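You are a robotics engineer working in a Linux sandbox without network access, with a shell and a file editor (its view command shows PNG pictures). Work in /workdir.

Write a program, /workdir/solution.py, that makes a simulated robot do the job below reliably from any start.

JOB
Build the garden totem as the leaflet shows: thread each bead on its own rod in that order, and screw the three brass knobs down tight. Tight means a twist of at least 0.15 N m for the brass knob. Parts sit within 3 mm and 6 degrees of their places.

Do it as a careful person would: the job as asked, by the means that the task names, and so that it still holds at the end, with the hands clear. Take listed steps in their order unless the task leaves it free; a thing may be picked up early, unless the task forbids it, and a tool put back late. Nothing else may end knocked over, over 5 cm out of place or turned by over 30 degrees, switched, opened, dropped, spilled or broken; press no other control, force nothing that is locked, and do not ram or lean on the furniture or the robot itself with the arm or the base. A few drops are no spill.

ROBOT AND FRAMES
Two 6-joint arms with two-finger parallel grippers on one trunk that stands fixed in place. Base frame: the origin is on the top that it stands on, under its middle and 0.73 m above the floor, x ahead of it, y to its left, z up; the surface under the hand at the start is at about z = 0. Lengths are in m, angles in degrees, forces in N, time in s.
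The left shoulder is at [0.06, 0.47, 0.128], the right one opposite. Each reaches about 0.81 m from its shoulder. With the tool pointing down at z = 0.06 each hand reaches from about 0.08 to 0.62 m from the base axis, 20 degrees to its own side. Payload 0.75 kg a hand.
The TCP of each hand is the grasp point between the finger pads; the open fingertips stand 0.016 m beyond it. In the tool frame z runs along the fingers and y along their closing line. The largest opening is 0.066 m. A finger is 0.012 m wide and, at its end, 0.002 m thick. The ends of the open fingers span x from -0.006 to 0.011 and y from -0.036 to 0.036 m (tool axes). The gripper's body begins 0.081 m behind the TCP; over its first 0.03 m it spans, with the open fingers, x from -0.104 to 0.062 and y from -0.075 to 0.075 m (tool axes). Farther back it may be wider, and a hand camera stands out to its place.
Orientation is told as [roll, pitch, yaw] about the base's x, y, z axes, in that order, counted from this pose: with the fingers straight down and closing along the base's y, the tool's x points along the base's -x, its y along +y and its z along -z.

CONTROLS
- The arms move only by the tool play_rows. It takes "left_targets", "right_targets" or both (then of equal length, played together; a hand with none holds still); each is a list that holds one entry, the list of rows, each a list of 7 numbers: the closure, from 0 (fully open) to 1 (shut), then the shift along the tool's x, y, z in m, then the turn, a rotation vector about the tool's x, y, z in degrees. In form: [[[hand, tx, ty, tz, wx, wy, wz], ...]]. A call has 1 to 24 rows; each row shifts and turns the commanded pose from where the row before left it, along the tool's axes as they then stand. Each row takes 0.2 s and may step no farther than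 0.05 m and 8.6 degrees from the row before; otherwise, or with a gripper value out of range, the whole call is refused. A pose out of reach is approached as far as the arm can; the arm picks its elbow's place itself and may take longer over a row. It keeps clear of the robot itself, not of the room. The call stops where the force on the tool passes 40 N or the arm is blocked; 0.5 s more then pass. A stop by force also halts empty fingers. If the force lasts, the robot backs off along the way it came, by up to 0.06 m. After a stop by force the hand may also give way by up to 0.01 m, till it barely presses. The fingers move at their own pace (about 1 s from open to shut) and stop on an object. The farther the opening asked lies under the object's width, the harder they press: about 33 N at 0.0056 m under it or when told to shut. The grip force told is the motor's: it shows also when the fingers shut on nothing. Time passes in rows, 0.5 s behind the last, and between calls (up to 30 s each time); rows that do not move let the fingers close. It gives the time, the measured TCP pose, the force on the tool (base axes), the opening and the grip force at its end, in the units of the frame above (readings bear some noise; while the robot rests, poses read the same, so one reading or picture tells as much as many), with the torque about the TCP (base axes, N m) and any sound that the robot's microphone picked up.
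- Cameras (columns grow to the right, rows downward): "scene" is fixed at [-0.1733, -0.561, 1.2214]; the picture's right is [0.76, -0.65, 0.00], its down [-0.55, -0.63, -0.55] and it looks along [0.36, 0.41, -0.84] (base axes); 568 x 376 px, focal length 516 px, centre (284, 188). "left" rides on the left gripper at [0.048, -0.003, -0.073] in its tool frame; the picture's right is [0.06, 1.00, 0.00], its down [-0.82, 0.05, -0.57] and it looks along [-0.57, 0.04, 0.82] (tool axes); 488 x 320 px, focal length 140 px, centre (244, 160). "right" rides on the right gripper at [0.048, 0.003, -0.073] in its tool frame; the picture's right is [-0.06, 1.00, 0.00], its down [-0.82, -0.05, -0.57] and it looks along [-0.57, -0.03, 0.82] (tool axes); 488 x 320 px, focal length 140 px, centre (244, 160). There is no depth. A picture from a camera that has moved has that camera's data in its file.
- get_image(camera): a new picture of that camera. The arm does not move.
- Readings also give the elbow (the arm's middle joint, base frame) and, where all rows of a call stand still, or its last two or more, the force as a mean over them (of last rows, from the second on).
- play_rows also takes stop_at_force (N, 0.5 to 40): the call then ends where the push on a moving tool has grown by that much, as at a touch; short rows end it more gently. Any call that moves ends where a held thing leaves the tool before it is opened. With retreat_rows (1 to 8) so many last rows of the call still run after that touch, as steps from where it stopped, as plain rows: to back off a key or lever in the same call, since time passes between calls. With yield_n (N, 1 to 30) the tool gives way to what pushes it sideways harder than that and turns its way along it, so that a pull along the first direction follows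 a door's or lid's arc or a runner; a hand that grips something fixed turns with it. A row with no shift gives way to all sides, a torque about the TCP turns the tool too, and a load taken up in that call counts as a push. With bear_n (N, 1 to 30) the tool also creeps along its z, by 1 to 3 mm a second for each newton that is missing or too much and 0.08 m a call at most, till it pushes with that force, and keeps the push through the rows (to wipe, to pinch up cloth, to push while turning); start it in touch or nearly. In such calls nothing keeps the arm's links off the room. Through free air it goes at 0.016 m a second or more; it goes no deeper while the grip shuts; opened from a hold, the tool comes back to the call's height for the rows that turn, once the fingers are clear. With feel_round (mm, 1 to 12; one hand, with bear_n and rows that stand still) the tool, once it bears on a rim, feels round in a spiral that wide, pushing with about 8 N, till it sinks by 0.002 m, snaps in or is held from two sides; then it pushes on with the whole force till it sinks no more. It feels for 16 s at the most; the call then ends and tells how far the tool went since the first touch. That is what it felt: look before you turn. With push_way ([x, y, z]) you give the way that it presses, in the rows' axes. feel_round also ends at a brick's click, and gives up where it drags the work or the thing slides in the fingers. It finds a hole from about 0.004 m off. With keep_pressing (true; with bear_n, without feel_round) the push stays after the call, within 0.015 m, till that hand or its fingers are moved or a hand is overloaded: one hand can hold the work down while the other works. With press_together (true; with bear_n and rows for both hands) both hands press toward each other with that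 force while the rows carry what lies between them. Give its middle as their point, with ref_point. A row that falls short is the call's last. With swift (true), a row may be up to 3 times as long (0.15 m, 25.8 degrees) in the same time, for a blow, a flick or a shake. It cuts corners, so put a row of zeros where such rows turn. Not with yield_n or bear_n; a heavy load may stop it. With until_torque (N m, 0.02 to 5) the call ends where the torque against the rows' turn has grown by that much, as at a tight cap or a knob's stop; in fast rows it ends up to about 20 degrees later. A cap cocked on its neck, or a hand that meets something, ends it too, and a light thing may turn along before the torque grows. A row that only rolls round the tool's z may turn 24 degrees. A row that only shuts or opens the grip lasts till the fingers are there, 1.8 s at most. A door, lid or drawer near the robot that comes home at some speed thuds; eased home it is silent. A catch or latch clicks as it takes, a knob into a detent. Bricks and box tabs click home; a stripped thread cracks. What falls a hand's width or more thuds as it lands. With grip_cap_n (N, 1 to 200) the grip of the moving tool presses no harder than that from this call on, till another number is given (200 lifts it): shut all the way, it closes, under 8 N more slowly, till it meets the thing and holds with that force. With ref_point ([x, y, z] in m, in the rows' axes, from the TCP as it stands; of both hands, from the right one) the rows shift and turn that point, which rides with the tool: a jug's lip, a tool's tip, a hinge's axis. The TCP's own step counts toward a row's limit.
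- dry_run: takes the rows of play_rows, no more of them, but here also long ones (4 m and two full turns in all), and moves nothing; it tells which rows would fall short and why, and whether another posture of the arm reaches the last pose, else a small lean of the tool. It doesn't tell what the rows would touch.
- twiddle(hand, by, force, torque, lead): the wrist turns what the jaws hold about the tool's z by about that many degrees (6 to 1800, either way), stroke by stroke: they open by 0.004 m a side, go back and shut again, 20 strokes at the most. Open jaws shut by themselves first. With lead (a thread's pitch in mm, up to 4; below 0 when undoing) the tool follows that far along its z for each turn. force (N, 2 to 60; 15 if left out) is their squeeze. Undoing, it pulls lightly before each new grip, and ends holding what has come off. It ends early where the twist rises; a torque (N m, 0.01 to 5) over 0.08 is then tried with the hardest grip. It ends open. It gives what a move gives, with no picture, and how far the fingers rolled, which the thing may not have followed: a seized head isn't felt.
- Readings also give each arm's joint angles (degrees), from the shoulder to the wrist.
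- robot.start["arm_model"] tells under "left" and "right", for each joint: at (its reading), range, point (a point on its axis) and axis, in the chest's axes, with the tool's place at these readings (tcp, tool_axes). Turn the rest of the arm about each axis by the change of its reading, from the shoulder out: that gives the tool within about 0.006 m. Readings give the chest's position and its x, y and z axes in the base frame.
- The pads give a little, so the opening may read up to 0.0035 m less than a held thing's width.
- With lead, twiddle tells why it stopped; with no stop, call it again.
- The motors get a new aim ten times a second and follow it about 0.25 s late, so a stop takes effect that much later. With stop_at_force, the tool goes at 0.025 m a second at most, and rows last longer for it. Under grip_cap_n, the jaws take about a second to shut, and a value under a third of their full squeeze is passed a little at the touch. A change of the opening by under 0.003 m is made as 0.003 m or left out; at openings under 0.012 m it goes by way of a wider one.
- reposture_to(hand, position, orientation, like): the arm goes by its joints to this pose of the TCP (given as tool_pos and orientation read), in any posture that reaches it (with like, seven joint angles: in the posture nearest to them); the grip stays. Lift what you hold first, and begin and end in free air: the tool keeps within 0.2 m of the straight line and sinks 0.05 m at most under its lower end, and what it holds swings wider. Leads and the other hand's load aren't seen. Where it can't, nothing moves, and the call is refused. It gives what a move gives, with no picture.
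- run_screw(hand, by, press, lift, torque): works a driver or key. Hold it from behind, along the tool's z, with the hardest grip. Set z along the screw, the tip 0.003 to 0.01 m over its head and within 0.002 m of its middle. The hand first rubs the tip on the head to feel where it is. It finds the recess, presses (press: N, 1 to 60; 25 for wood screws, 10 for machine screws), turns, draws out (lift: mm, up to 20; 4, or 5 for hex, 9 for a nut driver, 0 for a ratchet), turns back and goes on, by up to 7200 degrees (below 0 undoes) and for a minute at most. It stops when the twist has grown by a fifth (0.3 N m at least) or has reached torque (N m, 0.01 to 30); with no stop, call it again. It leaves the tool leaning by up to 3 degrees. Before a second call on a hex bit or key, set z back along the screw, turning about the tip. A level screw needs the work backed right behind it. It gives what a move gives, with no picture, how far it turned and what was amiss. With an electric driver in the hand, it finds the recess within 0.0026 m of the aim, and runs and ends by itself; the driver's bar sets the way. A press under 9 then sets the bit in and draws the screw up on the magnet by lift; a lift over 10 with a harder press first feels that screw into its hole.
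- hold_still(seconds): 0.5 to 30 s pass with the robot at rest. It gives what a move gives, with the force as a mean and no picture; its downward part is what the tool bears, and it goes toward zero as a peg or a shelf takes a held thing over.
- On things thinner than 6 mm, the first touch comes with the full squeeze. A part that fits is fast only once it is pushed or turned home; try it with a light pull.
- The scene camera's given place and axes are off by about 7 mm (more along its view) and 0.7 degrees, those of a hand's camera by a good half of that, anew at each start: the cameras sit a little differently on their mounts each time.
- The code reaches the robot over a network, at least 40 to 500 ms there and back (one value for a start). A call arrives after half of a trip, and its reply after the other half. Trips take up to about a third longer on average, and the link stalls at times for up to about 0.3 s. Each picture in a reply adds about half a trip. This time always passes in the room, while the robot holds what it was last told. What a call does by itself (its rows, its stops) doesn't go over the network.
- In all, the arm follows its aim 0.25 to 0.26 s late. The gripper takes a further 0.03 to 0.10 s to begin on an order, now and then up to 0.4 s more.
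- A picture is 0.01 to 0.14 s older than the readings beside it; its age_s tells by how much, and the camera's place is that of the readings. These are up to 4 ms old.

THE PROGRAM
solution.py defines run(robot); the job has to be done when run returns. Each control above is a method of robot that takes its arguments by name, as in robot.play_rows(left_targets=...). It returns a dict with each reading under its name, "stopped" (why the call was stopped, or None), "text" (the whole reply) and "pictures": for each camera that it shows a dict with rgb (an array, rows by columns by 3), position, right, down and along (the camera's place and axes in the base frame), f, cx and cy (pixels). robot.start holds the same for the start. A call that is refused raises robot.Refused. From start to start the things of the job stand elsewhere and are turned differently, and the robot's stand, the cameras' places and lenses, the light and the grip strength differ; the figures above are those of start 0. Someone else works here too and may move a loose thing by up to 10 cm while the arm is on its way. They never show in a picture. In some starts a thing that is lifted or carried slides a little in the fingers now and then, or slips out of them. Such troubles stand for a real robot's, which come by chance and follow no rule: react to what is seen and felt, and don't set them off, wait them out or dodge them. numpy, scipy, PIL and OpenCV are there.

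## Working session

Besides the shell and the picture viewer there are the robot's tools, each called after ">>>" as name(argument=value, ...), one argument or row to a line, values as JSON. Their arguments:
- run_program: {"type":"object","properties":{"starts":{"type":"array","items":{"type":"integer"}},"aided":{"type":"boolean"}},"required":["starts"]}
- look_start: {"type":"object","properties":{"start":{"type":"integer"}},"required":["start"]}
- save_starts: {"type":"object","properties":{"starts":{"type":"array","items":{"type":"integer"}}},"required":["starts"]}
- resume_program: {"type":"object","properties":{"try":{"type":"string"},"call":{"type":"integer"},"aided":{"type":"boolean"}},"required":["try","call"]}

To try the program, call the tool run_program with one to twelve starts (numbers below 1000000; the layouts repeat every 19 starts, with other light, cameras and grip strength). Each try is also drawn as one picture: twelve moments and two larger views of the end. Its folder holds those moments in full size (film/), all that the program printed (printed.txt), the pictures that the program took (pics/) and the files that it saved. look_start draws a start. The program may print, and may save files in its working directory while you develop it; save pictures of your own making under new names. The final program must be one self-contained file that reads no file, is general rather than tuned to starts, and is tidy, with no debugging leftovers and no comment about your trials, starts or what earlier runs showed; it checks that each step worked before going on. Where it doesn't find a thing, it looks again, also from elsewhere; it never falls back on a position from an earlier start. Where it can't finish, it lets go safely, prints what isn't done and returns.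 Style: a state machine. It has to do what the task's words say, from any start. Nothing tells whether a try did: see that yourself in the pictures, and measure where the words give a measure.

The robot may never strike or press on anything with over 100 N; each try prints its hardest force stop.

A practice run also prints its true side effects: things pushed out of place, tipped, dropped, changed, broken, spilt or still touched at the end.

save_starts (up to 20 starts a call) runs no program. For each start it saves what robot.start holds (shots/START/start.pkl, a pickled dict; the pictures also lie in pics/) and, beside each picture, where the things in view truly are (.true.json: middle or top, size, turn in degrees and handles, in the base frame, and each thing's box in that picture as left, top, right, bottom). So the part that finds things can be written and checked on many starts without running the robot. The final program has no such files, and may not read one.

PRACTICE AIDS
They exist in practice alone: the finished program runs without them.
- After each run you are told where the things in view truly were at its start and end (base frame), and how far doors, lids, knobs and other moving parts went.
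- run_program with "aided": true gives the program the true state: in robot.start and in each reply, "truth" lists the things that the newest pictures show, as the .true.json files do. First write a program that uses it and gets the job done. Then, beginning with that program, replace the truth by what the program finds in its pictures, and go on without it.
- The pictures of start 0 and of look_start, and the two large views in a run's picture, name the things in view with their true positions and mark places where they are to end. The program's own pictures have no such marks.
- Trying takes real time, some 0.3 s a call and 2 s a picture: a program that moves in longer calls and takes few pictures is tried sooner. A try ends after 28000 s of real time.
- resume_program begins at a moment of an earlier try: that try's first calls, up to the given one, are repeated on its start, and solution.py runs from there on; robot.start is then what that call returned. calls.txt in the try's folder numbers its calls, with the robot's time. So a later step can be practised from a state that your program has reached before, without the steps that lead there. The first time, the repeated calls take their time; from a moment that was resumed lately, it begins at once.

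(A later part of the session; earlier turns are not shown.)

```bash
cd /workdir && cat src/p3_scene.py
```

```text
# ---------------------------------------------------------------------------------------------
# Finding the things on the table
# ---------------------------------------------------------------------------------------------

GLAZES = ("green", "blue", "brown", "yellow", "white")
FLAT = [0.05, 0.05, 0.0007, 0.3 * DEG, 0.3 * DEG, 0.1]     # spreads of a part that sits flat
FREE = [0.05, 0.05, 0.006, 0.4, 0.4, 0.4]                  # and of one that may lie anyhow
SEEN = 0.3                                                 # agreement that shows a thing is there


def grid(xs, ys, height):
    return np.stack([*np.meshgrid(xs, ys, indexing="ij"), np.full((len(xs), len(ys)), height)], -1)


def learn_wood(views):
    """Take each camera's colour for the board, whose middle lies straight ahead of the robot."""
    points = grid(np.arange(0.24, 0.44, 0.01), np.arange(-0.3, 0.31, 0.01), BOARD_SIZE[2])
    for calibration in {view.calibration for view in views}:
        colours = [view.sample(view.project(points)[0])[view.sees(points, view.bare, 0)]
                   for view in views if view.calibration is calibration]
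        logs = np.log(np.concatenate(colours) + 4)
        light = logs.mean(1, keepdims=True)
        calibration.wood = np.median(logs - light, 0) + np.median(light)


def blobs(view):
    """Patches of a part's size in a glaze that stands out, as (glaze, pixel, height)."""
    tint = view.tint(cv2.GaussianBlur(view.rgb, (0, 0), 0.6))
    for glaze in GLAZES[:-1]:
        mask = ((MATERIALS[glaze](*tint) > 0.5) & (view.bare < 0)).astype(np.uint8)
        for outline in cv2.findContours(mask, cv2.RETR_EXTERNAL, cv2.CHAIN_APPROX_SIMPLE)[0]:
            moments = cv2.moments(cv2.convexHull(outline))
            if moments["m00"] >= 6:
                pixel = np.array([moments["m10"], moments["m01"]]) / moments["m00"]
                depth = view.project(view.on_level(pixel, 0.023))[1]
                area = moments["m00"] * (depth / view.focal) ** 2 / np.linalg.norm(view.rays(pixel))
                if 0.012 < 2 * np.sqrt(area / np.pi) < 0.07:
                    yield glaze, pixel, 0.023


def holes(view):
    """Dark pits in a bare clay face, as (the glaze round it or else "barrel", pixel, height)."""
    light = cv2.GaussianBlur(np.log(view.rgb[..., 0] + 20), (0, 0), 0.8)
    pits = (light == cv2.erode(light, np.ones((7, 7)))) & (view.bare < 0)
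    pits &= cv2.blur(light, (9, 9)) - light > 0.08
    for pixel in np.argwhere(pits)[:, ::-1].astype(float):
        rings = view.on_level(pixel, 0.031) + [circle(0.0075, 0), circle(0.015, -0.003)]
        face, body = np.moveaxis(view.tint(view.sample(view.project(rings)[0])), 1, 0)
        depth = np.sort(face[2])[1] - view.tint(view.sample(pixel[None, None]))[2].item()
        if depth > 0.25 and MATERIALS["wood"](*face).mean() > 0.4:
            share, glaze = max((MATERIALS[glaze](*body).mean(), glaze) for glaze in GLAZES)
            yield glaze if share > 0.4 else "barrel", pixel, 0.031


def sightings(view):
    return [(word, pixel, height) for word, pixel, height in (*blobs(view), *holes(view))
            if within_sight(view, view.on_level(pixel, height))]


def within_sight(view, point):
    sight = view.position - point
    return np.linalg.norm(sight) < 0.48 and unit(sight)[2] > 0.45 and -0.1 < point[0] < 0.8


def align_views(views):
    """A first calibration: the joint offsets that bring all sightings of a part together."""
    seen = [(view, word, pixel, height) for view in views for word, pixel, height in sightings(view)
            if view.on_level(pixel, height)[0] < 0.47]
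    alike = np.array([[a[0] is not b[0] and a[1] == b[1] for b in seen] for a in seen])
    calibrations = list(dict.fromkeys(view.calibration for view in views))
    stiffness = np.concatenate([c.joints.spread for c in calibrations]) ** -2.0
    for blur in np.geomspace(0.02, 0.004, 10):
        motions = {view: joint_twists(view.calibration.side, view.joints) for view in views}
        points, jacobian = np.zeros((len(seen), 2)), np.zeros((len(seen), 2, len(stiffness)))
        for k, (view, _, pixel, height) in enumerate(seen):
            point, ray = view.on_level(pixel, height), view.rays(pixel)
            moves = motions[view][:3] + np.cross(motions[view][3:].T, point).T
            slot = 6 * calibrations.index(view.calibration)
            points[k] = point[:2]
            jacobian[k, :, slot:slot + 6] = moves[:2] - np.outer(ray[:2] / ray[2], moves[2])
        bonds = alike * np.exp(-np.sum((points[:, None] - points) ** 2, 2) / (2 * blur ** 2))
        bonds /= np.sqrt(np.outer(bonds.sum(1) + 1, bonds.sum(1) + 1)) * blur ** 2
        springs = np.diag(bonds.sum(1)) - bonds
        pull = -stiffness * np.concatenate([c.joints.value for c in calibrations])
        matrix = np.diag(stiffness)
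        for axis in range(2):
            matrix += jacobian[:, axis].T @ springs @ jacobian[:, axis]
            pull -= jacobian[:, axis].T @ springs @ points[:, axis]
        for calibration, step in zip(calibrations, np.linalg.solve(matrix, pull).reshape(-1, 6)):
            calibration.joints.shift(step)
        for view in views:
            view.place()


def overlay(views, points, material):
    """How well each point of a grid suits a material, mostly by the nearest views of it."""
    total, weights = 0, 1e-3
    for view in views:
        weight = view.sees(points, view.bare, 0) / np.sum((points - view.position) ** 2, -1) ** 2
        suits = MATERIALS[material](*view.tint(view.sample(view.project(points)[0])))
        total, weights = total + weight * suits, weights + weight
    return (total / weights).astype(np.float32)


def find_rectangle(views, material, size, height):
    """The place and axes of the level rectangle that best stands out as this material."""
    cell = 0.005
    points = grid(np.arange(0.05, 0.62, cell), np.arange(-0.55, 0.55, cell), height)
    suits = overlay(views, points, material)
    span = np.arange(-int(size[1] / cell * 0.7), int(size[1] / cell * 0.7) + 1) * cell
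    best = []
    for yaw in np.arange(-90, 90, 4) * DEG:
        outside = (abs(grid(span, span, 0) @ turn(2, yaw)) - size / 2)[..., :2].max(-1)
        inner, rim = outside < 0, (outside >= 0) & (outside < 0.025)
        kernel = (inner / inner.sum() - rim / rim.sum()).astype(np.float32)
        match = cv2.filter2D(suits, -1, kernel, borderType=cv2.BORDER_REPLICATE)
        best.append((match.max(), yaw, match.argmax()))
    _, yaw, cell_index = max(best)
    return points.reshape(-1, 3)[cell_index], turn(2, yaw)


def best_views(views, point, count):
    """Near views that show a point, from directions as different as there are."""
    views = [view for view in views if within_sight(view, point)
             and view.sees(point + circle(0.015, 0, 4), view.bare, 0).all()]
    chosen = []

    def cost(view):
        sight = view.position - point
        repeats = sum(np.exp(-angle_between(sight, c.position - point) / 0.3) for c in chosen)
        return np.linalg.norm(sight) * (1 + repeats)

    while views and len(chosen) < count:
        chosen.append(min(views, key=cost))
        views.remove(chosen[-1])
    return chosen


def seeds(views, base):
    """Places at which several sightings agree, each with a word of the kinds it may be."""
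    seen = {}
    for view in views:
        for word, pixel, height in sightings(view):
            height += BASE_SIZE[2] * (base.inside(view.on_level(pixel, height + BASE_SIZE[2])) > 0)
            seen.setdefault(word, []).append(view.on_level(pixel, height)[:2])
    for word, points in seen.items():
        points = np.array(points)
        while len(points):
            apart = np.linalg.norm(points[:, None] - points, axis=2)
            middle = np.exp(-(apart / 0.008) ** 2).sum(1).argmax()
            group = points[apart[middle] < 0.011]
            place = np.r_[group.mean(0), 0.02]
            if len(group) >= min(2, len(best_views(views, place, 3)) / 2):
                yield word, place
            points = points[apart[middle] > 0.019]


def lying_axes(kind):
    """The ways other than flat in which a kind may come to rest."""
    ways = ([(45, range(0, 360, 60)), (90, range(0, 360, 60)), (135, range(0, 360, 60)), (180, [0])]
            if kind == KNOB else [(35, range(0, 360, 90)), (90, range(0, 180, 45))])
    return [turn(2, azimuth * DEG) @ turn(1, tilt * DEG) @ UP
            for tilt, azimuths in ways for azimuth in azimuths]


class Scene:
    """Where everything is. Loose parts are those that still have to go on a rod."""

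    def __init__(self, views, stacks):
        learn_wood(views)
        adjust([Fingers(np.zeros(3))], views[::2], (20, 10, 5), calibrate=True)
        for view in views:
            view.place()
        align_views(views)
        place, axes = find_rectangle(views, "wood", BOARD_SIZE, BOARD_SIZE[2])
        self.board = Board(place, axes, [0.02, 0.02, 0, 0, 0, 0.05])
        adjust([self.board], views, (6, 3))
        self.leaflet = max((self.try_leaflet(across, views[::2]) for across in (-0.06, -0.02, 0.02, 0.06)),
                           key=lambda leaflet: agreement(leaflet, views[::2]))
        self.loose, self.mistakes = [], []
        self.find_base(views, stacks)
        self.find_parts(views)
        self.refine(views)

    def try_leaflet(self, across, views):
        """Fit the leaflet, which stands behind the board, from a guess of how far to the left."""
        leaflet = Leaflet(self.board.world(BOARD_SIZE * [0.5, 0, -1] + [0.04, across, 0]),
                          self.board.axes @ turn(1, SHEET_LEAN - np.pi / 2),
                          [0.02, 0.03, 0.001, 0.003, 0.01, 0.06])
        adjust([leaflet], views, (14, 8, 5, 3))
        return leaflet

    def refine(self, views):
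        """Fit all things and both calibrations together."""
        beads = [part for part in self.loose if part.kind != KNOB]
        adjust([self.board, self.base, *beads, Fingers(np.zeros(3))], views, (4, 3, 2),
               self.bodies(), calibrate=True)
        adjust([self.leaflet], views, (3, 2), self.bodies())
        for part in self.loose:
            self.settle(part, best_views(views, part.position, 5))

    def missing(self, view):
        """The kinds that are neither loose nor on a rod, nor in the hand that took this view."""
        known = [part.kind for part in [*self.loose, view.load] if part] + sum(self.base.stacks, [])
        return list((Counter(BEADS + [KNOB] * len(LEAFLET)) - Counter(known)).elements())

    def bodies(self, without=None):
        return [body for body in [self.base, *self.loose] if body is not without]

    def ground(self, point):
        return max(self.board.ground(point), self.base.ground(point))

    def find_base(self, views, stacks):
        """Look for the base, and tell its front by the label."""
        height = BOARD_SIZE[2] + BASE_SIZE[2]
        base = Base(*find_rectangle(views, "slate", BASE_SIZE, height), [[] for _ in RODS])
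        adjust([base], views, (5, 3))
        label = grid(np.linspace(0.027, 0.038, 4), np.linspace(-0.04, 0.04, 12), 0)
        back, front = (overlay(views, base.world(label * sign), "dark").mean() for sign in (1, -1))
        self.base = Base(base.position, base.axes @ turn(2, np.pi * (front > back)), stacks)

    def follow_base(self, views):
        """Fit the base anew near where it stood; False, and no change, if it is not found there."""
        fits, others = [], self.bodies(without=self.base)
        for x, y, yaw in [(0, 0, 0), *product((-0.007, 0.007), (-0.007, 0.007), (-0.07, 0.07))]:
            base = self.base.levelled()
            base.shift(np.array([x, y, 0, 0, 0, yaw]))
            for reaches in ((9, 5), (3, 2)):
                adjust([base], views, reaches, [base, *others])
            fits.append((agreement(base, views, [base, *others]), base))
            if fits[-1][0] > 1.5 * SEEN:
                break
        score, base = max(fits, key=lambda fit: fit[0])
        self.base = base if score > SEEN else self.base
        return score > SEEN

    def follow_rod(self, rod, view):
        """Move the base by the little that brings a rod's end to where a close view shows it."""
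        end = Rod(self.base, rod, [0.001, 0.001, 0.0002, 0, 0, 0])
        adjust([end], [view], (2, 2), [self.base])
        self.base.position = self.base.position + end.position - self.base.tip(rod)
        return agreement(end, [view], [self.base]) > SEEN / 2

    def topmost(self, rod, view, rise=0.0, doubt=0.004):
        """The part that a rod should bear last, about so far above its seat, as a view shows it."""
        seated = self.base.threaded(rod)[-1]
        rest = Base(self.base.position, self.base.axes, self.base.stacks)
        rest.stacks[rod] = rest.stacks[rod][:-1]
        view = view.behind([rest] if seated.kind != KNOB else [])
        part = Part(seated.kind, seated.position + rise * UP, UP, [0.001, 0.001, doubt, 0, 0, 0])
        adjust([part], [view], (8, 4, 2))
        near = np.linalg.norm(part.position - seated.position - rise * UP) < 0.008
        return part if near and agreement(part, [view]) > 0.8 * SEEN else None

    def try_part(self, kind, place, axis, views, close=False):
        """Fit one kind at a place; gives the merit of the fit, and the part."""
        part = Part(kind, place, axis, FREE[:3] + [0, 0, 0])
        part.position[2] = self.ground(place) + part.shape.extent(-axis[2])
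        adjust([part], views, (10, 5) if close else ())
        part.loosen(FREE)
        adjust([part], views, (4, 3, 2))
        clearance = part.position[2] - part.shape.extent(-part.axis[2])
        resting = -0.006 < clearance < max(self.ground(place), BOARD_SIZE[2]) + 0.008
        near = np.hypot(*(part.position - place)[:2]) < 0.02
        return merit(part, views) if resting and near else 0.0, part

    def find_parts(self, views, lying=True):
        """Look for the kinds that are missing, and take the best fits as loose parts."""
        wanted, tried = self.missing(views[-1]), []
        views = [view.behind(self.base.parts) for view in views]

        def overlaps(place, radius):
            return any(np.hypot(*(place - part.position)[:2]) < 0.7 * (radius + part.shape.radius)
                       for part in self.loose)

        places = [(word, place, best_views(views, place, 3)) for word, place in seeds(views, self.base)
                  if self.leaflet.local(place)[2] > 0 or abs(self.leaflet.local(place)[1]) > 0.22]
        for upright, enough in ((True, 0.07), (False, 0.005))[:1 + lying]:
            for (word, place, near), kind in product(places, sorted(set(wanted))):
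                suits = word in kind.replace("brass", "yellow")
                if suits and near and not overlaps(place, 0.005):
                    tried += [self.try_part(kind, place, axis, near)
                              for axis in ([UP] if upright else lying_axes(kind))]
            tried.sort(key=lambda trial: -trial[0] * (1 - 0.2 * ramp(trial[1].tilt, 0.3, 0.8)))
            for score, part in tried:
                mistaken = any(kind == part.kind and np.linalg.norm(place - part.position) < 0.01
                               for kind, place in self.mistakes) and score < 0.05
                if (score > enough and part.kind in wanted and not mistaken
                        and not overlaps(part.position, part.shape.radius)):
                    wanted.remove(part.kind)
                    self.loose.append(part)
                    self.settle(part, best_views(views, part.position, 5))

    def settle(self, part, views, reaches=(3, 2)):
        """Set a part flat on what it stands on if it is nearly so, and fit it again."""
        edge = min(abs(slab.inside(part.position)) for slab in (self.board, self.base))
        flat = part.tilt < (25 if edge > part.shape.radius else 8) * DEG
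        if flat:
            part.axes = np.eye(3)
            part.position = np.r_[part.position[:2], self.ground(part.position) + part.shape.half]
        part.loosen(FLAT if flat else FREE)
        adjust([part], views, reaches, self.bodies(without=part))

    def follow_part(self, part, views):
        """Fit a loose part anew from where it lay; False, and no change, if it is not found there."""
        before = copy(part)
        part.loosen(FLAT if part.tilt < 2 * DEG else [0.05, 0.05, 0.001, 0.05, 0.05, 0.05])
        adjust([part], views, (8, 4, 2), self.bodies(without=part))
        found = agreement(part, views, self.bodies(without=part)) > SEEN
        if not found:
            part.position, part.axes = before.position, before.axes
        return found

    def recognise(self, part, views):
        """Learn from close views how a part lies; if it is not there, it is loose no more."""
        views = [view.behind(self.base.parts) for view in views]
        score, best = max((self.try_part(part.kind, part.position, axis, views, close=True)
                           for axis in [UP, part.axis, *lying_axes(part.kind)]),
                          key=lambda trial: trial[0])
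        if score < 0.01:
            self.loose.remove(part)
            self.mistakes.append((part.kind, part.position))
            return False
        part.position, part.axes = best.position, best.axes
        self.settle(part, views)
        return True

    def in_doubt(self, part, views):
        """Whether views that should show a loose part well fail to."""
        views, others, trial = best_views(views, part.position, 3), self.bodies(part), copy(part)
        if evidence(part, views, others)[1] < 4 * part.shape.radius:
            return False
        trial.loosen([0.004, 0.004, 0.001, 0, 0, 0])
        adjust([trial], views, (4, 2), others)
        return agreement(trial, views, others) < SEEN / 2

    def review(self, views, thorough=False):
        """Look for the parts that are missing or not where they were; True if any was found."""
        doubted = [part for part in self.loose if self.in_doubt(part, views)]
        self.loose = [part for part in self.loose if part not in doubted]
        count = len(self.loose)
        if self.missing(views[-1]):
            self.find_parts(views, lying=thorough)
        found = len(self.loose) > count
        for part in doubted:
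            self.loose += [part] if part.kind in self.missing(views[-1]) else []
        return found
```

>>> run_program(
  starts=[45,39],
)

```text
start 45: the program ran to its end; ended at 2061 s after 1043 calls; force stops 0; side effects: none; picture: runs/031_start45/film.png
truly, at the start (base frame, m): totem base middle [0.204, 0.024, 0.1], turned -170.0 degrees; disc bead middle [0.3, 0.349, 0.021], turned 90.0 degrees; round bead middle [0.242, -0.358, 0.026], turned 109.0 degrees; tapered bead middle [0.149, -0.247, 0.018], turned -171.0 degrees; disc bead middle [0.418, 0.38, 0.021], turned -131.0 degrees; barrel bead middle [0.18, 0.185, 0.025], turned 60.0 degrees; barrel bead middle [0.228, 0.244, 0.025], turned -18.0 degrees; disc bead middle [0.374, -0.138, 0.021], turned 124.0 degrees; round bead middle [0.37, -0.348, 0.026], turned -155.0 degrees; tapered bead middle [0.198, 0.356, 0.024], turned -79.0 degrees; disc bead middle [0.39, -0.279, 0.021], turned 89.0 degrees; round bead middle [0.282, -0.24, 0.026], turned 116.0 degrees; round bead middle [0.303, 0.242, 0.026], turned -177.0 degrees; disc bead middle [0.3, 0.185, 0.021], turned 90.0 degrees; tapered bead middle [0.251, -0.154, 0.024], turned 44.0 degrees; barrel bead middle [0.3, -0.319, 0.025], turned 90.0 degrees
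truly, at the end (base frame, m): totem base middle [0.286, 0.026, 0.101], turned -169.0 degrees; disc bead middle [0.364, 0.042, 0.05], turned 69.0 degrees; round bead middle [0.364, 0.041, 0.073], turned 33.0 degrees; tapered bead middle [0.365, 0.042, 0.098], turned 109.0 degrees; disc bead middle [0.365, 0.041, 0.118], turned -154.0 degrees; barrel bead middle [0.365, 0.042, 0.14], turned 77.0 degrees; disc bead middle [0.286, 0.026, 0.077], turned 125.0 degrees; round bead middle [0.286, 0.026, 0.099], turned -126.0 degrees; tapered bead middle [0.287, 0.026, 0.125], turned -21.0 degrees; disc bead middle [0.286, 0.025, 0.145], turned 90.0 degrees; round bead middle [0.287, 0.026, 0.167], turned 123.0 degrees; disc bead middle [0.208, 0.011, 0.078], turned 102.0 degrees; tapered bead middle [0.208, 0.011, 0.098], turned 12.0 degrees; barrel bead middle [0.207, 0.01, 0.123], turned 128.0 degrees; tapered bead middle [0.208, 0.01, 0.147], turned 31.0 degrees; brass knob middle [0.365, 0.041, 0.164], turned -74.0 degrees
t323 p49 approach: there is no clear way
t450 p62 thread: the part does not go on the rod
t645 p80     ! 645.4 [] stopped in row 7 (right hand): the held thing left the tool; the commanded pose is now the measured one
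t645 p80 grasp: stopped in row 7 (right hand): the held thing left the tool; the commanded pose is now the measured one
t808 p103 thread: the part does not go on the rod
t951 p123 thread: the part does not go on the rod
t1044 p141 thread: the part does not go on the rod
t1061 p143 thread: the part does not go on the rod
t1643 p195     ! 1642.9 [] stopped in row 2 (left hand): the held thing left the tool; the commanded pose is now the measured one
t1768 p204 regrip: the knob does not show on its rod
t1829 p210 approach: there is no way to grasp the part
t1840 p212 approach: there is no way to grasp the part
t1851 p214 approach: there is no way to grasp the part
t1862 p216 approach: there is no way to grasp the part
t1873 p218 approach: there is no way to grasp the part
t1977 p228     ! 1977.4 ['heard: thud'] None
t1981 p229 regrip: the knob does not show on its rod
t2061 p250 Traceback (most recent call last):
  File "solution.py", line 2089, in run
    job.run()
    ~~~~~~~^^
  File "solution.py", line 1590, in run
    state = state()
  File "solution.py", line 2077, in g
    if name != "choose": trace_line("%s t%.0f c%d p%d cpu%.0f" % (name, CUR["time"], CUR["calls"] - 2, CUR["pics"], time.process_time()), "" if self.rod is None else "rod %d %s #%d" % (self.rod, self.wanted(self.rod), self.attempts[self.rod]))
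                                                                                                                                                                                                   ~~~~~~~~~~~^^^^^^^^^^
  File "solution.py", line 1612, in wanted
    return (*LEAFLET[rod], KNOB, KNOB)[len(self.base.stacks[rod])]
           ~~~~~~~~~~~~~~~~~~~~~~~~~~~^^^^^^^^^^^^^^^^^^^^^^^^^^^^
IndexError: tuple index out of range

start 39: the program ran to its end; ended at 1729 s after 791 calls; force stops 0; side effects: none; picture: runs/031_start39/film.png
truly, at the start (base frame, m): totem base middle [0.28, 0.02, 0.1], turned -177.0 degrees; disc bead middle [0.35, 0.349, 0.021], turned 90.0 degrees; round bead middle [0.193, -0.301, 0.014], turned 153.0 degrees; tapered bead middle [0.282, -0.254, 0.024], turned -164.0 degrees; disc bead middle [0.473, 0.241, 0.021], turned 32.0 degrees; barrel bead middle [0.26, 0.185, 0.025], turned 90.0 degrees; barrel bead middle [0.245, 0.25, 0.025], turned 136.0 degrees; disc bead middle [0.442, -0.114, 0.021], turned 94.0 degrees; round bead middle [0.277, -0.144, 0.026], turned 175.0 degrees; tapered bead middle [0.26, 0.349, 0.024], turned 90.0 degrees; disc bead middle [0.461, -0.285, 0.021], turned 54.0 degrees; round bead middle [0.294, -0.079, 0.026], turned 115.0 degrees; round bead middle [0.306, 0.264, 0.026], turned -157.0 degrees; disc bead middle [0.431, 0.402, 0.018], turned 46.0 degrees; tapered bead middle [0.354, -0.386, 0.013], turned -167.0 degrees; barrel bead middle [0.35, -0.319, 0.025], turned 90.0 degrees
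truly, at the end (base frame, m): totem base middle [0.276, 0.016, 0.1], turned -175.0 degrees; disc bead middle [0.356, 0.023, 0.05], turned 56.0 degrees; round bead middle [0.357, 0.023, 0.073], turned 77.0 degrees; tapered bead middle [0.356, 0.023, 0.098], turned -115.0 degrees; disc bead middle [0.355, 0.023, 0.118], turned -20.0 degrees; barrel bead middle [0.355, 0.023, 0.14], turned 92.0 degrees; disc bead middle [0.276, 0.016, 0.075], turned 104.0 degrees; round bead middle [0.275, 0.016, 0.098], turned 175.0 degrees; tapered bead middle [0.276, 0.016, 0.123], turned 68.0 degrees; disc bead middle [0.275, 0.016, 0.143], turned 92.0 degrees; round bead middle [0.275, 0.016, 0.166], turned 90.0 degrees; disc bead middle [0.196, 0.009, 0.076], turned 10.0 degrees; tapered bead middle [0.196, 0.008, 0.096], turned 63.0 degrees; barrel bead middle [0.195, 0.009, 0.121], turned -176.0 degrees; tapered bead middle [0.195, 0.009, 0.145], turned -79.0 degrees; brass knob middle [0.275, 0.016, 0.19], turned -153.0 degrees
t328 p39 thread: the part does not go on the rod
t461 p51 thread: the part does not go on the rod
t584 p63 thread: the part does not go on the rod
t744 p77 thread: the part does not go on the rod
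t847 p87 thread: the part does not go on the rod
t1008 p103     ! 1007.7 ['heard: thud'] None
t1011 p104 regrip: the knob does not show on its rod
t1728 p172 Traceback (most recent call last):
  File "solution.py", line 2089, in run
    job.run()
    ~~~~~~~^^
  File "solution.py", line 1590, in run
    state = state()
  File "solution.py", line 2077, in g
    if name != "choose": trace_line("%s t%.0f c%d p%d cpu%.0f" % (name, CUR["time"], CUR["calls"] - 2, CUR["pics"], time.process_time()), "" if self.rod is None else "rod %d %s #%d" % (self.rod, self.wanted(self.rod), self.attempts[self.rod]))
                                                                                                                                                                                                   ~~~~~~~~~~~^^^^^^^^^^
  File "solution.py", line 1612, in wanted
    return (*LEAFLET[rod], KNOB, KNOB)[len(self.base.stacks[rod])]
           ~~~~~~~~~~~~~~~~~~~~~~~~~~~^^^^^^^^^^^^^^^^^^^^^^^^^^^^
IndexError: tuple index out of range
```

```bash
cd /workdir && sed -n 1,200p runs/031_start39/trace.txt | cut -c1-170
```

```text
survey t0 c0 p0 cpu0 
approach t96 c48 p20 cpu17 rod 0 green disc #1
     best_plan left cost 1.1 lean 0 slant 0 rod False at [347.8 346.1 20.9] gap 66
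     follow_part True 0.83 [-0.3 -0.3 0.2] at [347.5 345.7 21. ]
grasp t119 c52 p21 cpu18 rod 0 green disc #1
     move [ 0.4 -1. -0.3]
     centre [ 0.4 -1. -0.3]
     move [-0.3 -0. -0.2]
inspect t128 c55 p21 cpu18 rod 0 green disc #1
     fit_load 0.62 [3.2 0. 7.9] tilt 0 (was [2.6 0. 8.1] 0) gap 51.0
     best_plan left cost 0.8 lean 1 slant 0 rod True at [353.9 22.1 89.5] gap 61
aim t128 c56 p22 cpu18 rod 0 green disc #1
     fit_load 0.72 [3.2 0.1 8. ] tilt 0 (was [3.2 0. 7.9] 0) gap 51.0
     follow_base True 0.75 [-0.2 0.6 -0.7] [ 0.1 -0.3 -0.2]
     follow_rod True 0.41 [-0.2 0.1 -0. ] tip [353.5 22.3 162. ]
     best_plan left cost 0.7 lean 0 slant 0 rod True at [353.9 22.4 89.7] gap 61
thread t133 c58 p23 cpu18 rod 0 green disc #1
     move [ 0.8 1.2 -2.8]
     centre [-0.3 -0.1 3.5]
     move [-1. -0.2 -0.9]
release t147 c65 p23 cpu18 rod 0 white round #1
     move [-0.2 0. -0.6]
     move [-0.2 0.1 -1.2]
verify t157 c68 p23 cpu18 rod 0 white round #1
     follow_base True 0.73 [-0.2 -0.4 0.3] [ 1.  -0.5  0. ]
     topmost 0.73 [0.2 0.3 0.9]
approach t161 c70 p24 cpu18 rod 1 blue barrel #1
     best_plan left cost 1.5 lean 0 slant 0 rod False at [241.6 248.  24.9] gap 48
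     follow_part True 0.41 [ 0.3 0.7 -0.1] at [241.9 248.7 24.9]
grasp t169 c73 p25 cpu19 rod 1 blue barrel #1
     move [-0.1 -0.3 -0.3]
     centre [-0.1 -0.3 -0.3]
     move [-0.4 0.8 -1.2]
inspect t178 c76 p25 cpu19 rod 1 blue barrel #1
     fit_load 0.40 [ 2.7 -0.  3.9] tilt 0 (was [2. 0. 5.3] 0) gap 29.2
     best_plan left cost 1.5 lean 1 slant 0 rod True at [273.4 17.2 118.8] gap 39
aim t178 c77 p26 cpu19 rod 1 blue barrel #1
     fit_load 0.40 [ 2.6 -0.  3.8] tilt 0 (was [ 2.7 -0.  3.9] 0) gap 29.2
     follow_base True 0.63 [ 0.8 0.2 -0.9] [ 0.1 -0.6  0.1]
     follow_rod True 0.43 [-0.2 0.1 -0. ] tip [273.3 18.7 189.4]
     best_plan left cost 1.3 lean 0 slant 0 rod True at [274.  18.8 117.6] gap 39
thread t183 c79 p27 cpu19 rod 1 blue barrel #1
     move [-0.7 1.4 -2.5]
     centre [-0.1 0.3 3.4]
     move [-1.2 -0.4 -0.9]
release t192 c83 p27 cpu19 rod 1 yellow disc #1
     move [-0.3 -0.  0.8]
     move [-0.  0.1 -0.4]
verify t202 c86 p27 cpu19 rod 1 yellow disc #1
     follow_base True 0.57 [ 0.1 -0.5 -0.3] [ 0.1 -0.7  0. ]
     topmost 0.34 [-0.2 -0.  0.4]
approach t206 c88 p28 cpu19 rod 2 brown round #1
     best_plan left cost 0.9 lean 0 slant 0 rod False at [302.8 261.4 26.3] gap 53
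     follow_part True 0.63 [ 0.2 0.2 -0.7] at [303. 261.6 25.6]
grasp t212 c91 p29 cpu20 rod 2 brown round #1
     move [ 0.7 -0.3 0.5]
     centre [ 0.7 -0.3 0.5]
     move [-0.6 0.2 -0.8]
inspect t222 c94 p29 cpu20 rod 2 brown round #1
     fit_load 0.42 [3.1 0.1 4.6] tilt 0 (was [ 3.4 -0.  4.9] 0) gap 34.0
     best_plan left cost 0.8 lean 1 slant 0 rod True at [194.3 14.7 94.2] gap 44
aim t222 c95 p30 cpu20 rod 2 brown round #1
     fit_load 0.39 [3.1 0.2 4.7] tilt 0 (was [3.1 0.1 4.6] 0) gap 34.0
     follow_base True 0.52 [ 0.7 0.4 -1. ] [ 0.  -0.7  0.1]
     follow_rod True 0.43 [-0.  0.2 -0. ] tip [194.1 15.2 166.2]
     best_plan left cost 0.7 lean 1 slant 0 rod True at [195.  15.2 93.6] gap 44
thread t228 c97 p31 cpu20 rod 2 brown round #1
     move [-0.1 0.5 1.4]
     centre [-0.1 0.5 5.4]
     move [-0.4 -0.6 4.3]
release t237 c100 p31 cpu20 rod 2 white disc #1
     move [-0. -0.6 -0.1]
     move [ 0.2 0.6 -1.3]
verify t247 c103 p31 cpu20 rod 2 white disc #1
     follow_base True 0.57 [-0.3 0.4 -1.1] [ 0.3 -0.4  0.2]
     topmost 0.54 [ 0.8 -0.1 -1.4]
approach t249 c105 p32 cpu20 rod 0 white round #1
     best_plan right cost 2.0 lean 14 slant 14 rod False at [ 182.5 -301.5  15. ] gap 53
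     follow_part True 0.53 [ 0.3 0.3 -0.5] at [ 182.9 -301.2  14.5]
grasp t262 c110 p33 cpu20 rod 0 white round #1
     move [-0.2 -0.2 -0.9]
     centre [-0.2 -0.2 -0.9]
     move [-0.3 -0.3 -0.2]
inspect t272 c113 p33 cpu21 rod 0 white round #1
     fit_load 0.61 [2.2 0. 3.9] tilt 14 (was [2.6 0. 4.1] 14) gap 33.7
     best_plan right cost 1.3 lean 14 slant 14 rod True at [354.7 23.1 90. ] gap 44
aim t272 c114 p34 cpu21 rod 0 white round #1
     fit_load 0.52 [ 2.2 -0.2 3.7] tilt 14 (was [2.2 0. 3.9] 14) gap 33.3
     follow_base True 0.56 [ 1.2 -0.5 -1.6] [-0.2 -0.7 -0.3]
     follow_rod True 0.30 [ 0.6 -0.4 -0. ] tip [355.4 22.4 161.6]
     best_plan right cost 1.2 lean 14 slant 14 rod True at [356.  22.2 111.8] gap 44
thread t278 c116 p35 cpu21 rod 0 white round #1
     move [-0.2 -0.1 -0.3]
     centre [-0.2 -0.1 3.7]
     move [-0.9 0.1 0.3]
release t285 c119 p35 cpu21 rod 0 brown tapered #1
     move [-0.3 0.3 -0.1]
     move [-0.4 0.5 -0.5]
verify t294 c122 p35 cpu21 rod 0 brown tapered #1
     follow_base True 0.61 [-0.3 1.1 -0.9] [-0.2 -0.5 -0.2]
     topmost 0.81 [ 0.6 -0.  1.5]
approach t296 c124 p36 cpu21 rod 1 yellow disc #1
     best_plan right cost 1.3 lean 7 slant 7 rod False at [ 434.5 -117.6  21.3] gap 66
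     follow_part True 0.65 [ 0.2 -0.4 -0.3] at [ 434.6 -118.  21. ]
grasp t305 c128 p37 cpu21 rod 1 yellow disc #1
     move [ 0.7 -0.4 0.1]
     centre [ 0.7 -0.4 0.1]
     move [ 0.2 0.3 -2.3]
inspect t315 c131 p37 cpu21 rod 1 yellow disc #1
     fit_load 0.54 [ 1.7 -0.1 7.5] tilt -7 (was [1.9 0. 7.7] -7) gap 51.0
     best_plan right cost 0.7 lean 7 slant 7 rod True at [276.  19.9 115.1] gap 61
aim t315 c132 p38 cpu21 rod 1 yellow disc #1
     fit_load 0.65 [ 1.5 -0.1 7.7] tilt -7 (was [ 1.7 -0.1 7.5] -7) gap 51.0
     follow_base True 0.52 [-1.5 -1.1 -0.2] [-0.3 -0.7  0.3]
     follow_rod True 0.43 [-0.5 -0.7 -0. ] tip [272.9 18.5 190.1]
     best_plan right cost 0.7 lean 7 slant 7 rod True at [273.8 18.2 115.8] gap 61
thread t320 c134 p39 cpu21 rod 1 yellow disc #1
     move [-0.4 0.2 -0.6]
     centre [-0.4 0.2 3.4]
     move [0.4 0.4 8.1]
thread: the part does not go on the rod
recover t328 c137 p39 cpu21 rod 1 yellow disc #1
inspect t330 c138 p39 cpu21 rod 1 yellow disc #2
     fit_load 0.59 [ 1.5 -0.1 7.7] tilt -7 (was [ 1.5 -0.1 7.7] -7) gap 51.0
     best_plan right cost 0.7 lean 7 slant 7 rod True at [273.8 18.2 115.8] gap 61
aim t330 c139 p40 cpu22 rod 1 yellow disc #2
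     fit_load 0.57 [ 1.6 -0.1 7.6] tilt -7 (was [ 1.5 -0.1 7.7] -7) gap 51.0
     follow_base True 0.51 [ 0.4 0.5 -0.4] [-0.2 -0.7 -0.2]
     follow_rod True 0.41 [ 0.1 -0.2 -0. ] tip [273.2 18.5 189.9]
     best_plan right cost 0.7 lean 7 slant 7 rod True at [274.1 18.3 115.6] gap 61
thread t333 c141 p41 cpu22 rod 1 yellow disc #2
     move [-2.4 0.6 0.6]
     centre [0.4 0.2 6.8]
     move [0. 0.3 2.4]
release t345 c146 p41 cpu22 rod 1 green round #2
     move [0.4 0.1 1.2]
     move [0. 0.2 0.4]
verify t354 c149 p41 cpu22 rod 1 green round #2
     follow_base True 0.55 [ 0.1 -0.2 -1.3] [-0.4 -0.5  0.5]
     topmost 0.68 [-0.1 0.1 0.1]
examine t357 c151 p42 cpu22 rod 2 white disc #1
     recognise True 0.78 [428.2 398.3 18.5] tilt 32
approach t372 c158 p44 cpu23 rod 2 white disc #1
     best_plan left cost 0.9 lean 32 slant 0 rod False at [428.2 398.3 18.5] gap 66
     follow_part True 0.88 [ 1.4 0. -0.4] at [429.6 398.3 18.1]
grasp t379 c161 p45 cpu23 rod 2 white disc #1
     move [ 0.8 0.7 -0.5]
     centre [ 0.8 0.7 -0.5]
     move [-0.2 0.8 -2.3]
inspect t388 c164 p45 cpu23 rod 2 white disc #1
     fit_load 0.56 [2. 0.1 7.5] tilt 0 (was [ 1.9 -0.  6.7] 0) gap 51.0
     best_plan left cost 0.4 lean 1 slant 0 rod True at [194.8 14.1 94. ] gap 61
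aim t388 c165 p46 cpu23 rod 2 white disc #1
     fit_load 0.30 [2.5 0.2 7. ] tilt 0 (was [2. 0.1 7.5] 0) gap 51.0
     follow_base True 0.56 [ 0.4 0.9 -0.4] [ 0.1 -0.7 -0.4]
     follow_rod True 0.31 [ 0.1 0.1 -0. ] tip [194.2 15.2 166.6]
     best_plan left cost 0.3 lean 1 slant 0 rod True at [195.2 15.3 94.5] gap 61
thread t396 c168 p47 cpu24 rod 2 white disc #1
     move [ 0.8 0.6 -0.8]
     centre [-0.8 -0.  1.6]
     move [-0.9 -0.7 -0.3]
release t411 c175 p47 cpu24 rod 2 blue tapered #1
     move [-1.3 -1.  0.8]
     move [-0.7 0.1 -1.2]
verify t421 c178 p47 cpu24 rod 2 blue tapered #1
     follow_base True 0.51 [ 0.1 0.1 -0.7] [ 0.7 -0.4  0.2]
     topmost 0.47 [-0.2 0.  0.2]
approach t423 c180 p48 cpu24 rod 0 brown tapered #1
     best_plan right cost 1.3 lean 14 slant 14 rod False at [ 272.6 -255.3  24.7] gap 61
     follow_part True 0.62 [-0.1 -0.7 -0.9] at [ 272.5 -256.  23.8]
grasp t438 c185 p49 cpu25 rod 0 brown tapered #1
     move [0.3 0. 0.2]
     centre [0.3 0. 0.2]
     move [-1.3 0.1 -0.9]
inspect t448 c188 p49 cpu25 rod 0 brown tapered #1
     fit_load 0.40 [ 2. -0.2 6.9] tilt -14 (was [2.9 0. 6.8] -14) gap 42.2
     best_plan right cost 0.9 lean 15 slant 14 rod True at [355.3 22. 115.8] gap 52
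aim t448 c189 p50 cpu25 rod 0 brown tapered #1
     fit_load 0.40 [ 2.9 -0.1 5.8] tilt -14 (was [ 2. -0.2 6.9] -14) gap 42.2
     follow_base True 0.51 [-1.3 -1.2 -0. ] [-0.2 -0.5 -0.3]
     follow_rod True 0.37 [-0.9 -0.7 -0. ] tip [352.6 21.2 163. ]
     best_plan right cost 0.7 lean 14 slant 14 rod True at [353.1 21. 116.6] gap 52
thread t453 c191 p51 cpu25 rod 0 brown tapered #1
     move [ 0.2 -0.5 -0.6]
     centre [ 0.2 -0.5 3.4]
     move [1.3 0.1 7.8]
thread: the part does not go on the rod
recover t461 c194 p51 cpu25 rod 0 brown tapered #1
inspect t463 c195 p51 cpu25 rod 0 brown tapered #2
     fit_load 0.42 [ 2.7 -0.1 6.1] tilt -14 (was [ 2.9 -0.1 5.8] -14) gap 42.2
     best_plan right cost 0.7 lean 14 slant 14 rod True at [353.1 21. 116.6] gap 52
aim t463 c196 p52 cpu25 rod 0 brown tapered #2
     fit_load 0.36 [ 3.1 -0.1 5.3] tilt -14 (was [ 2.7 -0.1 6.1] -14) gap 42.2
     follow_base True 0.54 [ 1.5 -0.3 1.3] [-0.8 -0.9 -0.2]
     follow_rod True 0.40 [ 0. -0.3 -0. ] tip [353.2 21.6 164.8]
     best_plan right cost 0.7 lean 13 slant 14 rod True at [354.  21. 118.4] gap 52
thread t466 c198 p53 cpu25 rod 0 brown tapered #2
     move [ 0.2 -0.6 0.2]
     centre [ 0.2 -0.6 4.2]
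     move [ 0.4 -0.3 5.7]
```

View /workdir/runs/031_start39/film.png

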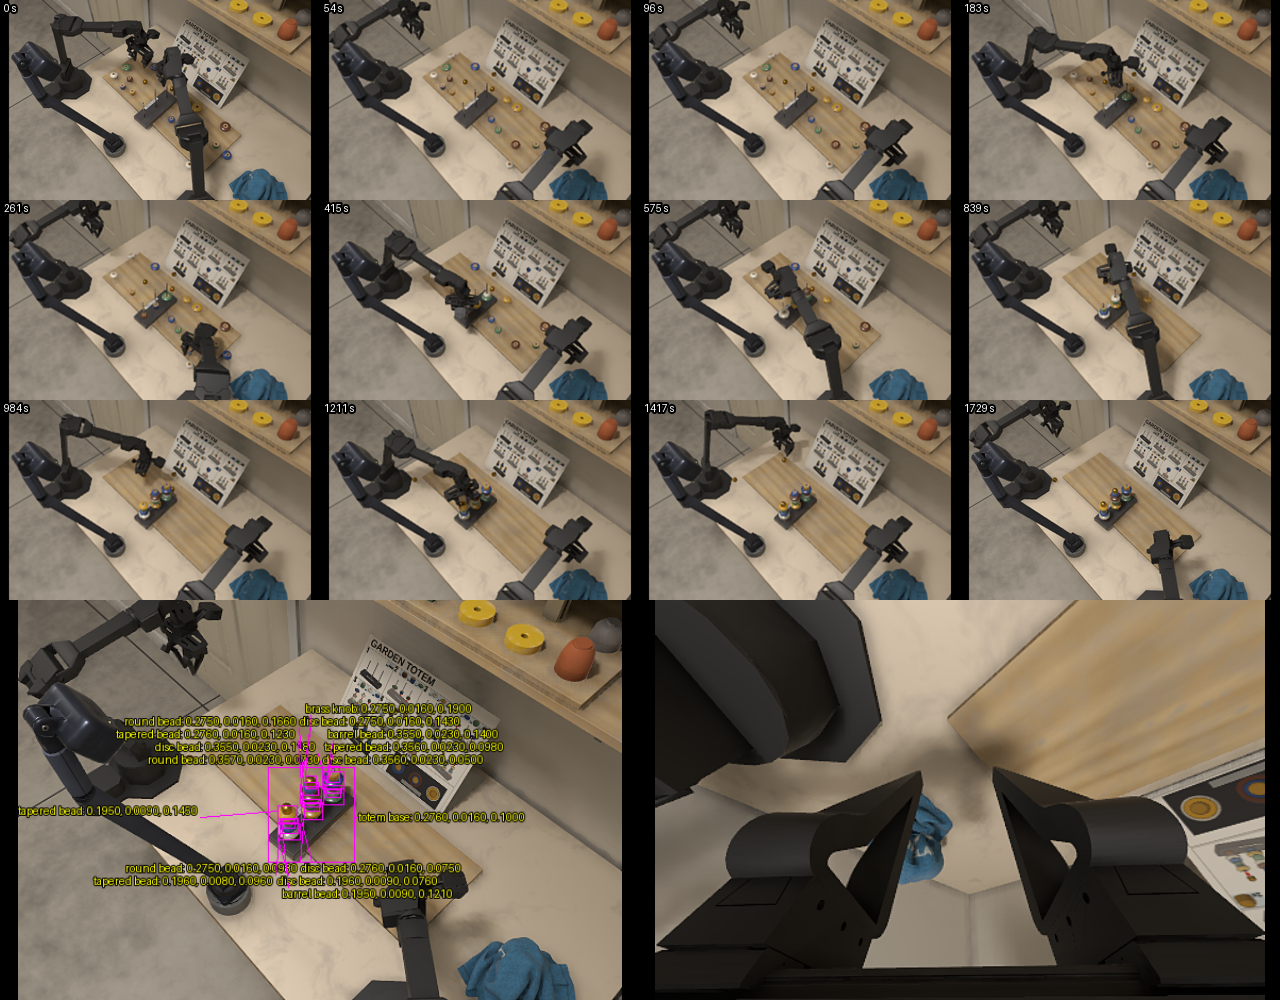

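```bash
cd /workdir && grep -n "" runs/031_start39/trace.txt | awk -F: '$1>380' | cut -d: -f2- | cut -c1-150 | awk '/t9[0-9][0-9] |t10[0-9][0-9] /{f=1} /t1150|t116[0-9] /{f=0} f' | head -130
```

```text
release t902 c389 p93 cpu37 rod 2 brass knob #1
     move [0.2 0.7 2.1]
     move [-0. -0.  0.7]
verify t908 c392 p93 cpu37 rod 2 brass knob #1
     follow_base True 0.50 [-0.5 0.9 -1. ] [-0.4 -0.8  0.1]
     topmost 0.79 [-0.1 0.2 -0.4]
approach t910 c394 p94 cpu37 rod 1 blue round #1
     best_plan right cost 1.0 lean 7 slant 7 rod False at [286.7 -80.8 26.7] gap 53
     follow_part True 0.85 [ 1.6 0.2 -0.7] at [288.3 -80.6 26.1]
grasp t922 c398 p95 cpu38 rod 1 blue round #1
     move [0.6 1.2 0.6]
     centre [0.6 1.2 0.6]
     move [ 0.4 0.9 -1.8]
inspect t931 c401 p95 cpu38 rod 1 blue round #1
     fit_load 0.64 [ 1.9 -0.1 3.8] tilt 7 (was [ 2. -0. 3.] 7) gap 34.0
     best_plan right cost 0.5 lean 6 slant 7 rod True at [272.6 17. 168.2] gap 44
aim t931 c402 p96 cpu38 rod 1 blue round #1
     fit_load 0.50 [ 1.6 -0.1 4.2] tilt 7 (was [ 1.9 -0.1 3.8] 7) gap 34.0
     follow_base True 0.62 [0.8 1.1 0.3] [-0.4 -0.8  0.4]
     follow_rod True 0.35 [ 0.1 0.6 -0. ] tip [273.2 18.8 190.6]
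     best_plan right cost 0.5 lean 6 slant 7 rod True at [273.5 18.6 169.6] gap 44
thread t935 c404 p97 cpu38 rod 1 blue round #1
     move [ 0. -0.1 -1.1]
     centre [ 0. -0.1 2.9]
     move [ 0.2 0.2 -1. ]
release t943 c407 p97 cpu38 rod 1 brass knob #1
     move [ 0.2 0. -0.7]
     move [-0.4 0.  0.1]
verify t949 c410 p97 cpu38 rod 1 brass knob #1
     follow_base True 0.60 [-0.6 -0.4 0.1] [-0.5 -0.6 -0. ]
     topmost 0.88 [-0.  0.3 0.8]
examine t951 c412 p98 cpu41 rod 0 brass knob #1
     recognise True 0.84 [353.6 192.3 23.3] tilt 0
approach t968 c418 p100 cpu42 rod 0 brass knob #1
     best_plan left cost 0.5 lean 0 slant 0 rod False at [353.6 192.3 23.3] gap 43
     follow_part True 0.83 [ 0.5 0.3 -0.3] at [354.1 192.6 22.9]
grasp t975 c421 p101 cpu43 rod 0 brass knob #1
     move [-0.4 -0.1 -0.6]
     centre [-0.4 -0.1 -0.6]
     move [ 0.2 -0.4 -0.1]
inspect t984 c424 p101 cpu43 rod 0 brass knob #1
     fit_load 0.76 [-0.6 0.  6.5] tilt 0 (was [-0.5 0.  6.8] 0) gap 24.5
     best_plan left cost 0.3 lean 1 slant 0 rod True at [353.3 23.9 174.1] gap 34
aim t984 c425 p102 cpu43 rod 0 brass knob #1
     fit_load 0.78 [-0.9 0.1 7. ] tilt 0 (was [-0.6 0.  6.5] 0) gap 24.5
     follow_base True 0.46 [-1.  0.1 -0. ] [-0.1 -0.4 -0.3]
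     follow_rod True 0.43 [-0.2 0.5 -0. ] tip [352.6 22.9 162.8]
     best_plan left cost 0.2 lean 0 slant 0 rod True at [352.5 22.9 173.8] gap 34
thread t989 c427 p103 cpu43 rod 0 brass knob #1
     move [-0.1 0.2 0.2]
     centre [-0.1 0.2 4.2]
     move [-0.4 -0.4 2.4]
screw t996 c430 p103 cpu43 rod 0 brass knob #1
     move [-0.1 0.2 3. ]
     roll -169 -> -149 twist -0.02 gap 24.1
     roll 299 -> 149 twist -0.01 gap 24.1
    ! 1007.7 ['heard: thud'] None
regrip t1008 c434 p103 cpu43 rod 0 brass knob #1
     topmost 0.01 None
regrip: the knob does not show on its rod
recover t1011 c436 p104 cpu43 rod 0 brass knob #1
verify t1015 c438 p104 cpu43 rod 0 brass knob #2
     follow_base True 0.50 [ 0.7 -1.8 0.3] [ 0.5 -0.6  0.2]
     topmost 0.16 None
     follow_base True 0.47 [-0.2 0.4 -1.7] [ 0.  -1.2 -0.4]
     topmost 0.07 None
     follow_base True 0.51 [-1.  0.4 -0.4] [ 0.3 -0.4  0.6]
     topmost 0.51 None
     follow_base True 0.17 [ 0.4 -1. -1. ] [ 0.1 -0.9  0.1]
examine t1026 c444 p107 cpu49 rod 2 brass knob #1
     recognise True 0.86 [428.4 54.4 21.5] tilt 0
approach t1040 c449 p109 cpu49 rod 2 brass knob #1
     best_plan left cost 4.1 lean 14 slant 14 rod False at [428.4 54.4 21.5] gap 43
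     follow_part True 0.86 [0.6 0.2 0. ] at [429.  54.5 21.5]
grasp t1046 c452 p110 cpu50 rod 2 brass knob #1
     move [-0. -0.3 -0.1]
     centre [-0. -0.3 -0.1]
     move [ 0.2 -0.1 -1.6]
inspect t1056 c455 p110 cpu50 rod 2 brass knob #1
     fit_load 0.78 [-0.5 0.1 7.3] tilt 14 (was [-0.3 -0.  7.4] 14) gap 24.5
     best_plan left cost 3.2 lean 14 slant 14 rod False at [380. 360. 24.] gap 35
put_down t1056 c456 p111 cpu51 rod 2 brass knob #1
     fit_load 0.74 [-0.8 0.  7.3] tilt 14 (was [-0.5 0.1 7.3] 14) gap 24.5
     move [0.5 0.9 0.2]
     move [ 0.8 -1.1 0.3]
examine t1071 c461 p112 cpu52 rod 2 brass knob #2
     recognise True 0.82 [379.5 361.1 23.3] tilt 0
approach t1078 c466 p114 cpu53 rod 2 brass knob #2
     best_plan left cost 0.5 lean 0 slant 0 rod False at [379.5 361.1 23.3] gap 43
     follow_part True 0.94 [ 0.6 0. -0.2] at [380.2 361.1 23. ]
grasp t1083 c469 p115 cpu54 rod 2 brass knob #2
     move [ 0.2 -0.8 0.6]
     centre [-0.9 -0.3 -1.5]
     move [1.2 0. 0.3]
inspect t1099 c476 p115 cpu54 rod 2 brass knob #2
     fit_load 0.83 [0.2 0.1 7. ] tilt 0 (was [-0.  0.  6.8] 0) gap 24.5
     best_plan left cost 0.3 lean 1 slant 0 rod True at [191.5 10.1 176.8] gap 34
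aim t1099 c477 p116 cpu54 rod 2 brass knob #2
     fit_load 0.76 [0.1 0.1 7. ] tilt 0 (was [0.2 0.1 7. ] 0) gap 24.5
     follow_base True 0.50 [0.7 1. 0.2] [-0.1 -0.6 -0.4]
     follow_rod True 0.46 [ 0.1 0.8 -0. ] tip [193.1 12.9 167.5]
     best_plan left cost 0.1 lean 1 slant 0 rod True at [193.  12.9 178.5] gap 34
thread t1106 c480 p117 cpu55 rod 2 brass knob #2
     move [-0.1 -0.5 1.4]
     centre [-0.1 -0.5 5.4]
     move [-0.2 -0.9 1.6]
screw t1113 c483 p117 cpu55 rod 2 brass knob #2
     move [-0.1 0.5 3.4]
     roll -152 -> -150 twist -0.01 gap 24.5
     roll 300 -> 150 twist 0.00 gap 24.5
regrip t1124 c487 p117 cpu55 rod 2 brass knob #2
     topmost 0.49 [-0.4 -3.3 5.5]
     move [ 0.2 1.2 -3.1]
     move [ 0.5 -1.2 0.6]
     move [-0.2 -0.1 1.4]
     centre [-0.2 -0.1 1.4]
screw t1137 c493 p118 cpu55 rod 2 brass knob #2
     roll 299 -> 149 twist 0.04 gap 23.8
regrip t1144 c495 p118 cpu55 rod 2 brass knob #2
     topmost 0.50 [-1.  0.1 4.8]
     move [-0. -0.6 5.5]
     move [ 0.5 -0.5 -1.1]
     centre [-0.6 -0.2 -2.2]
screw t1156 c501 p119 cpu55 rod 2 brass knob #2
     roll 300 -> 149 twist 0.04 gap 23.8
```

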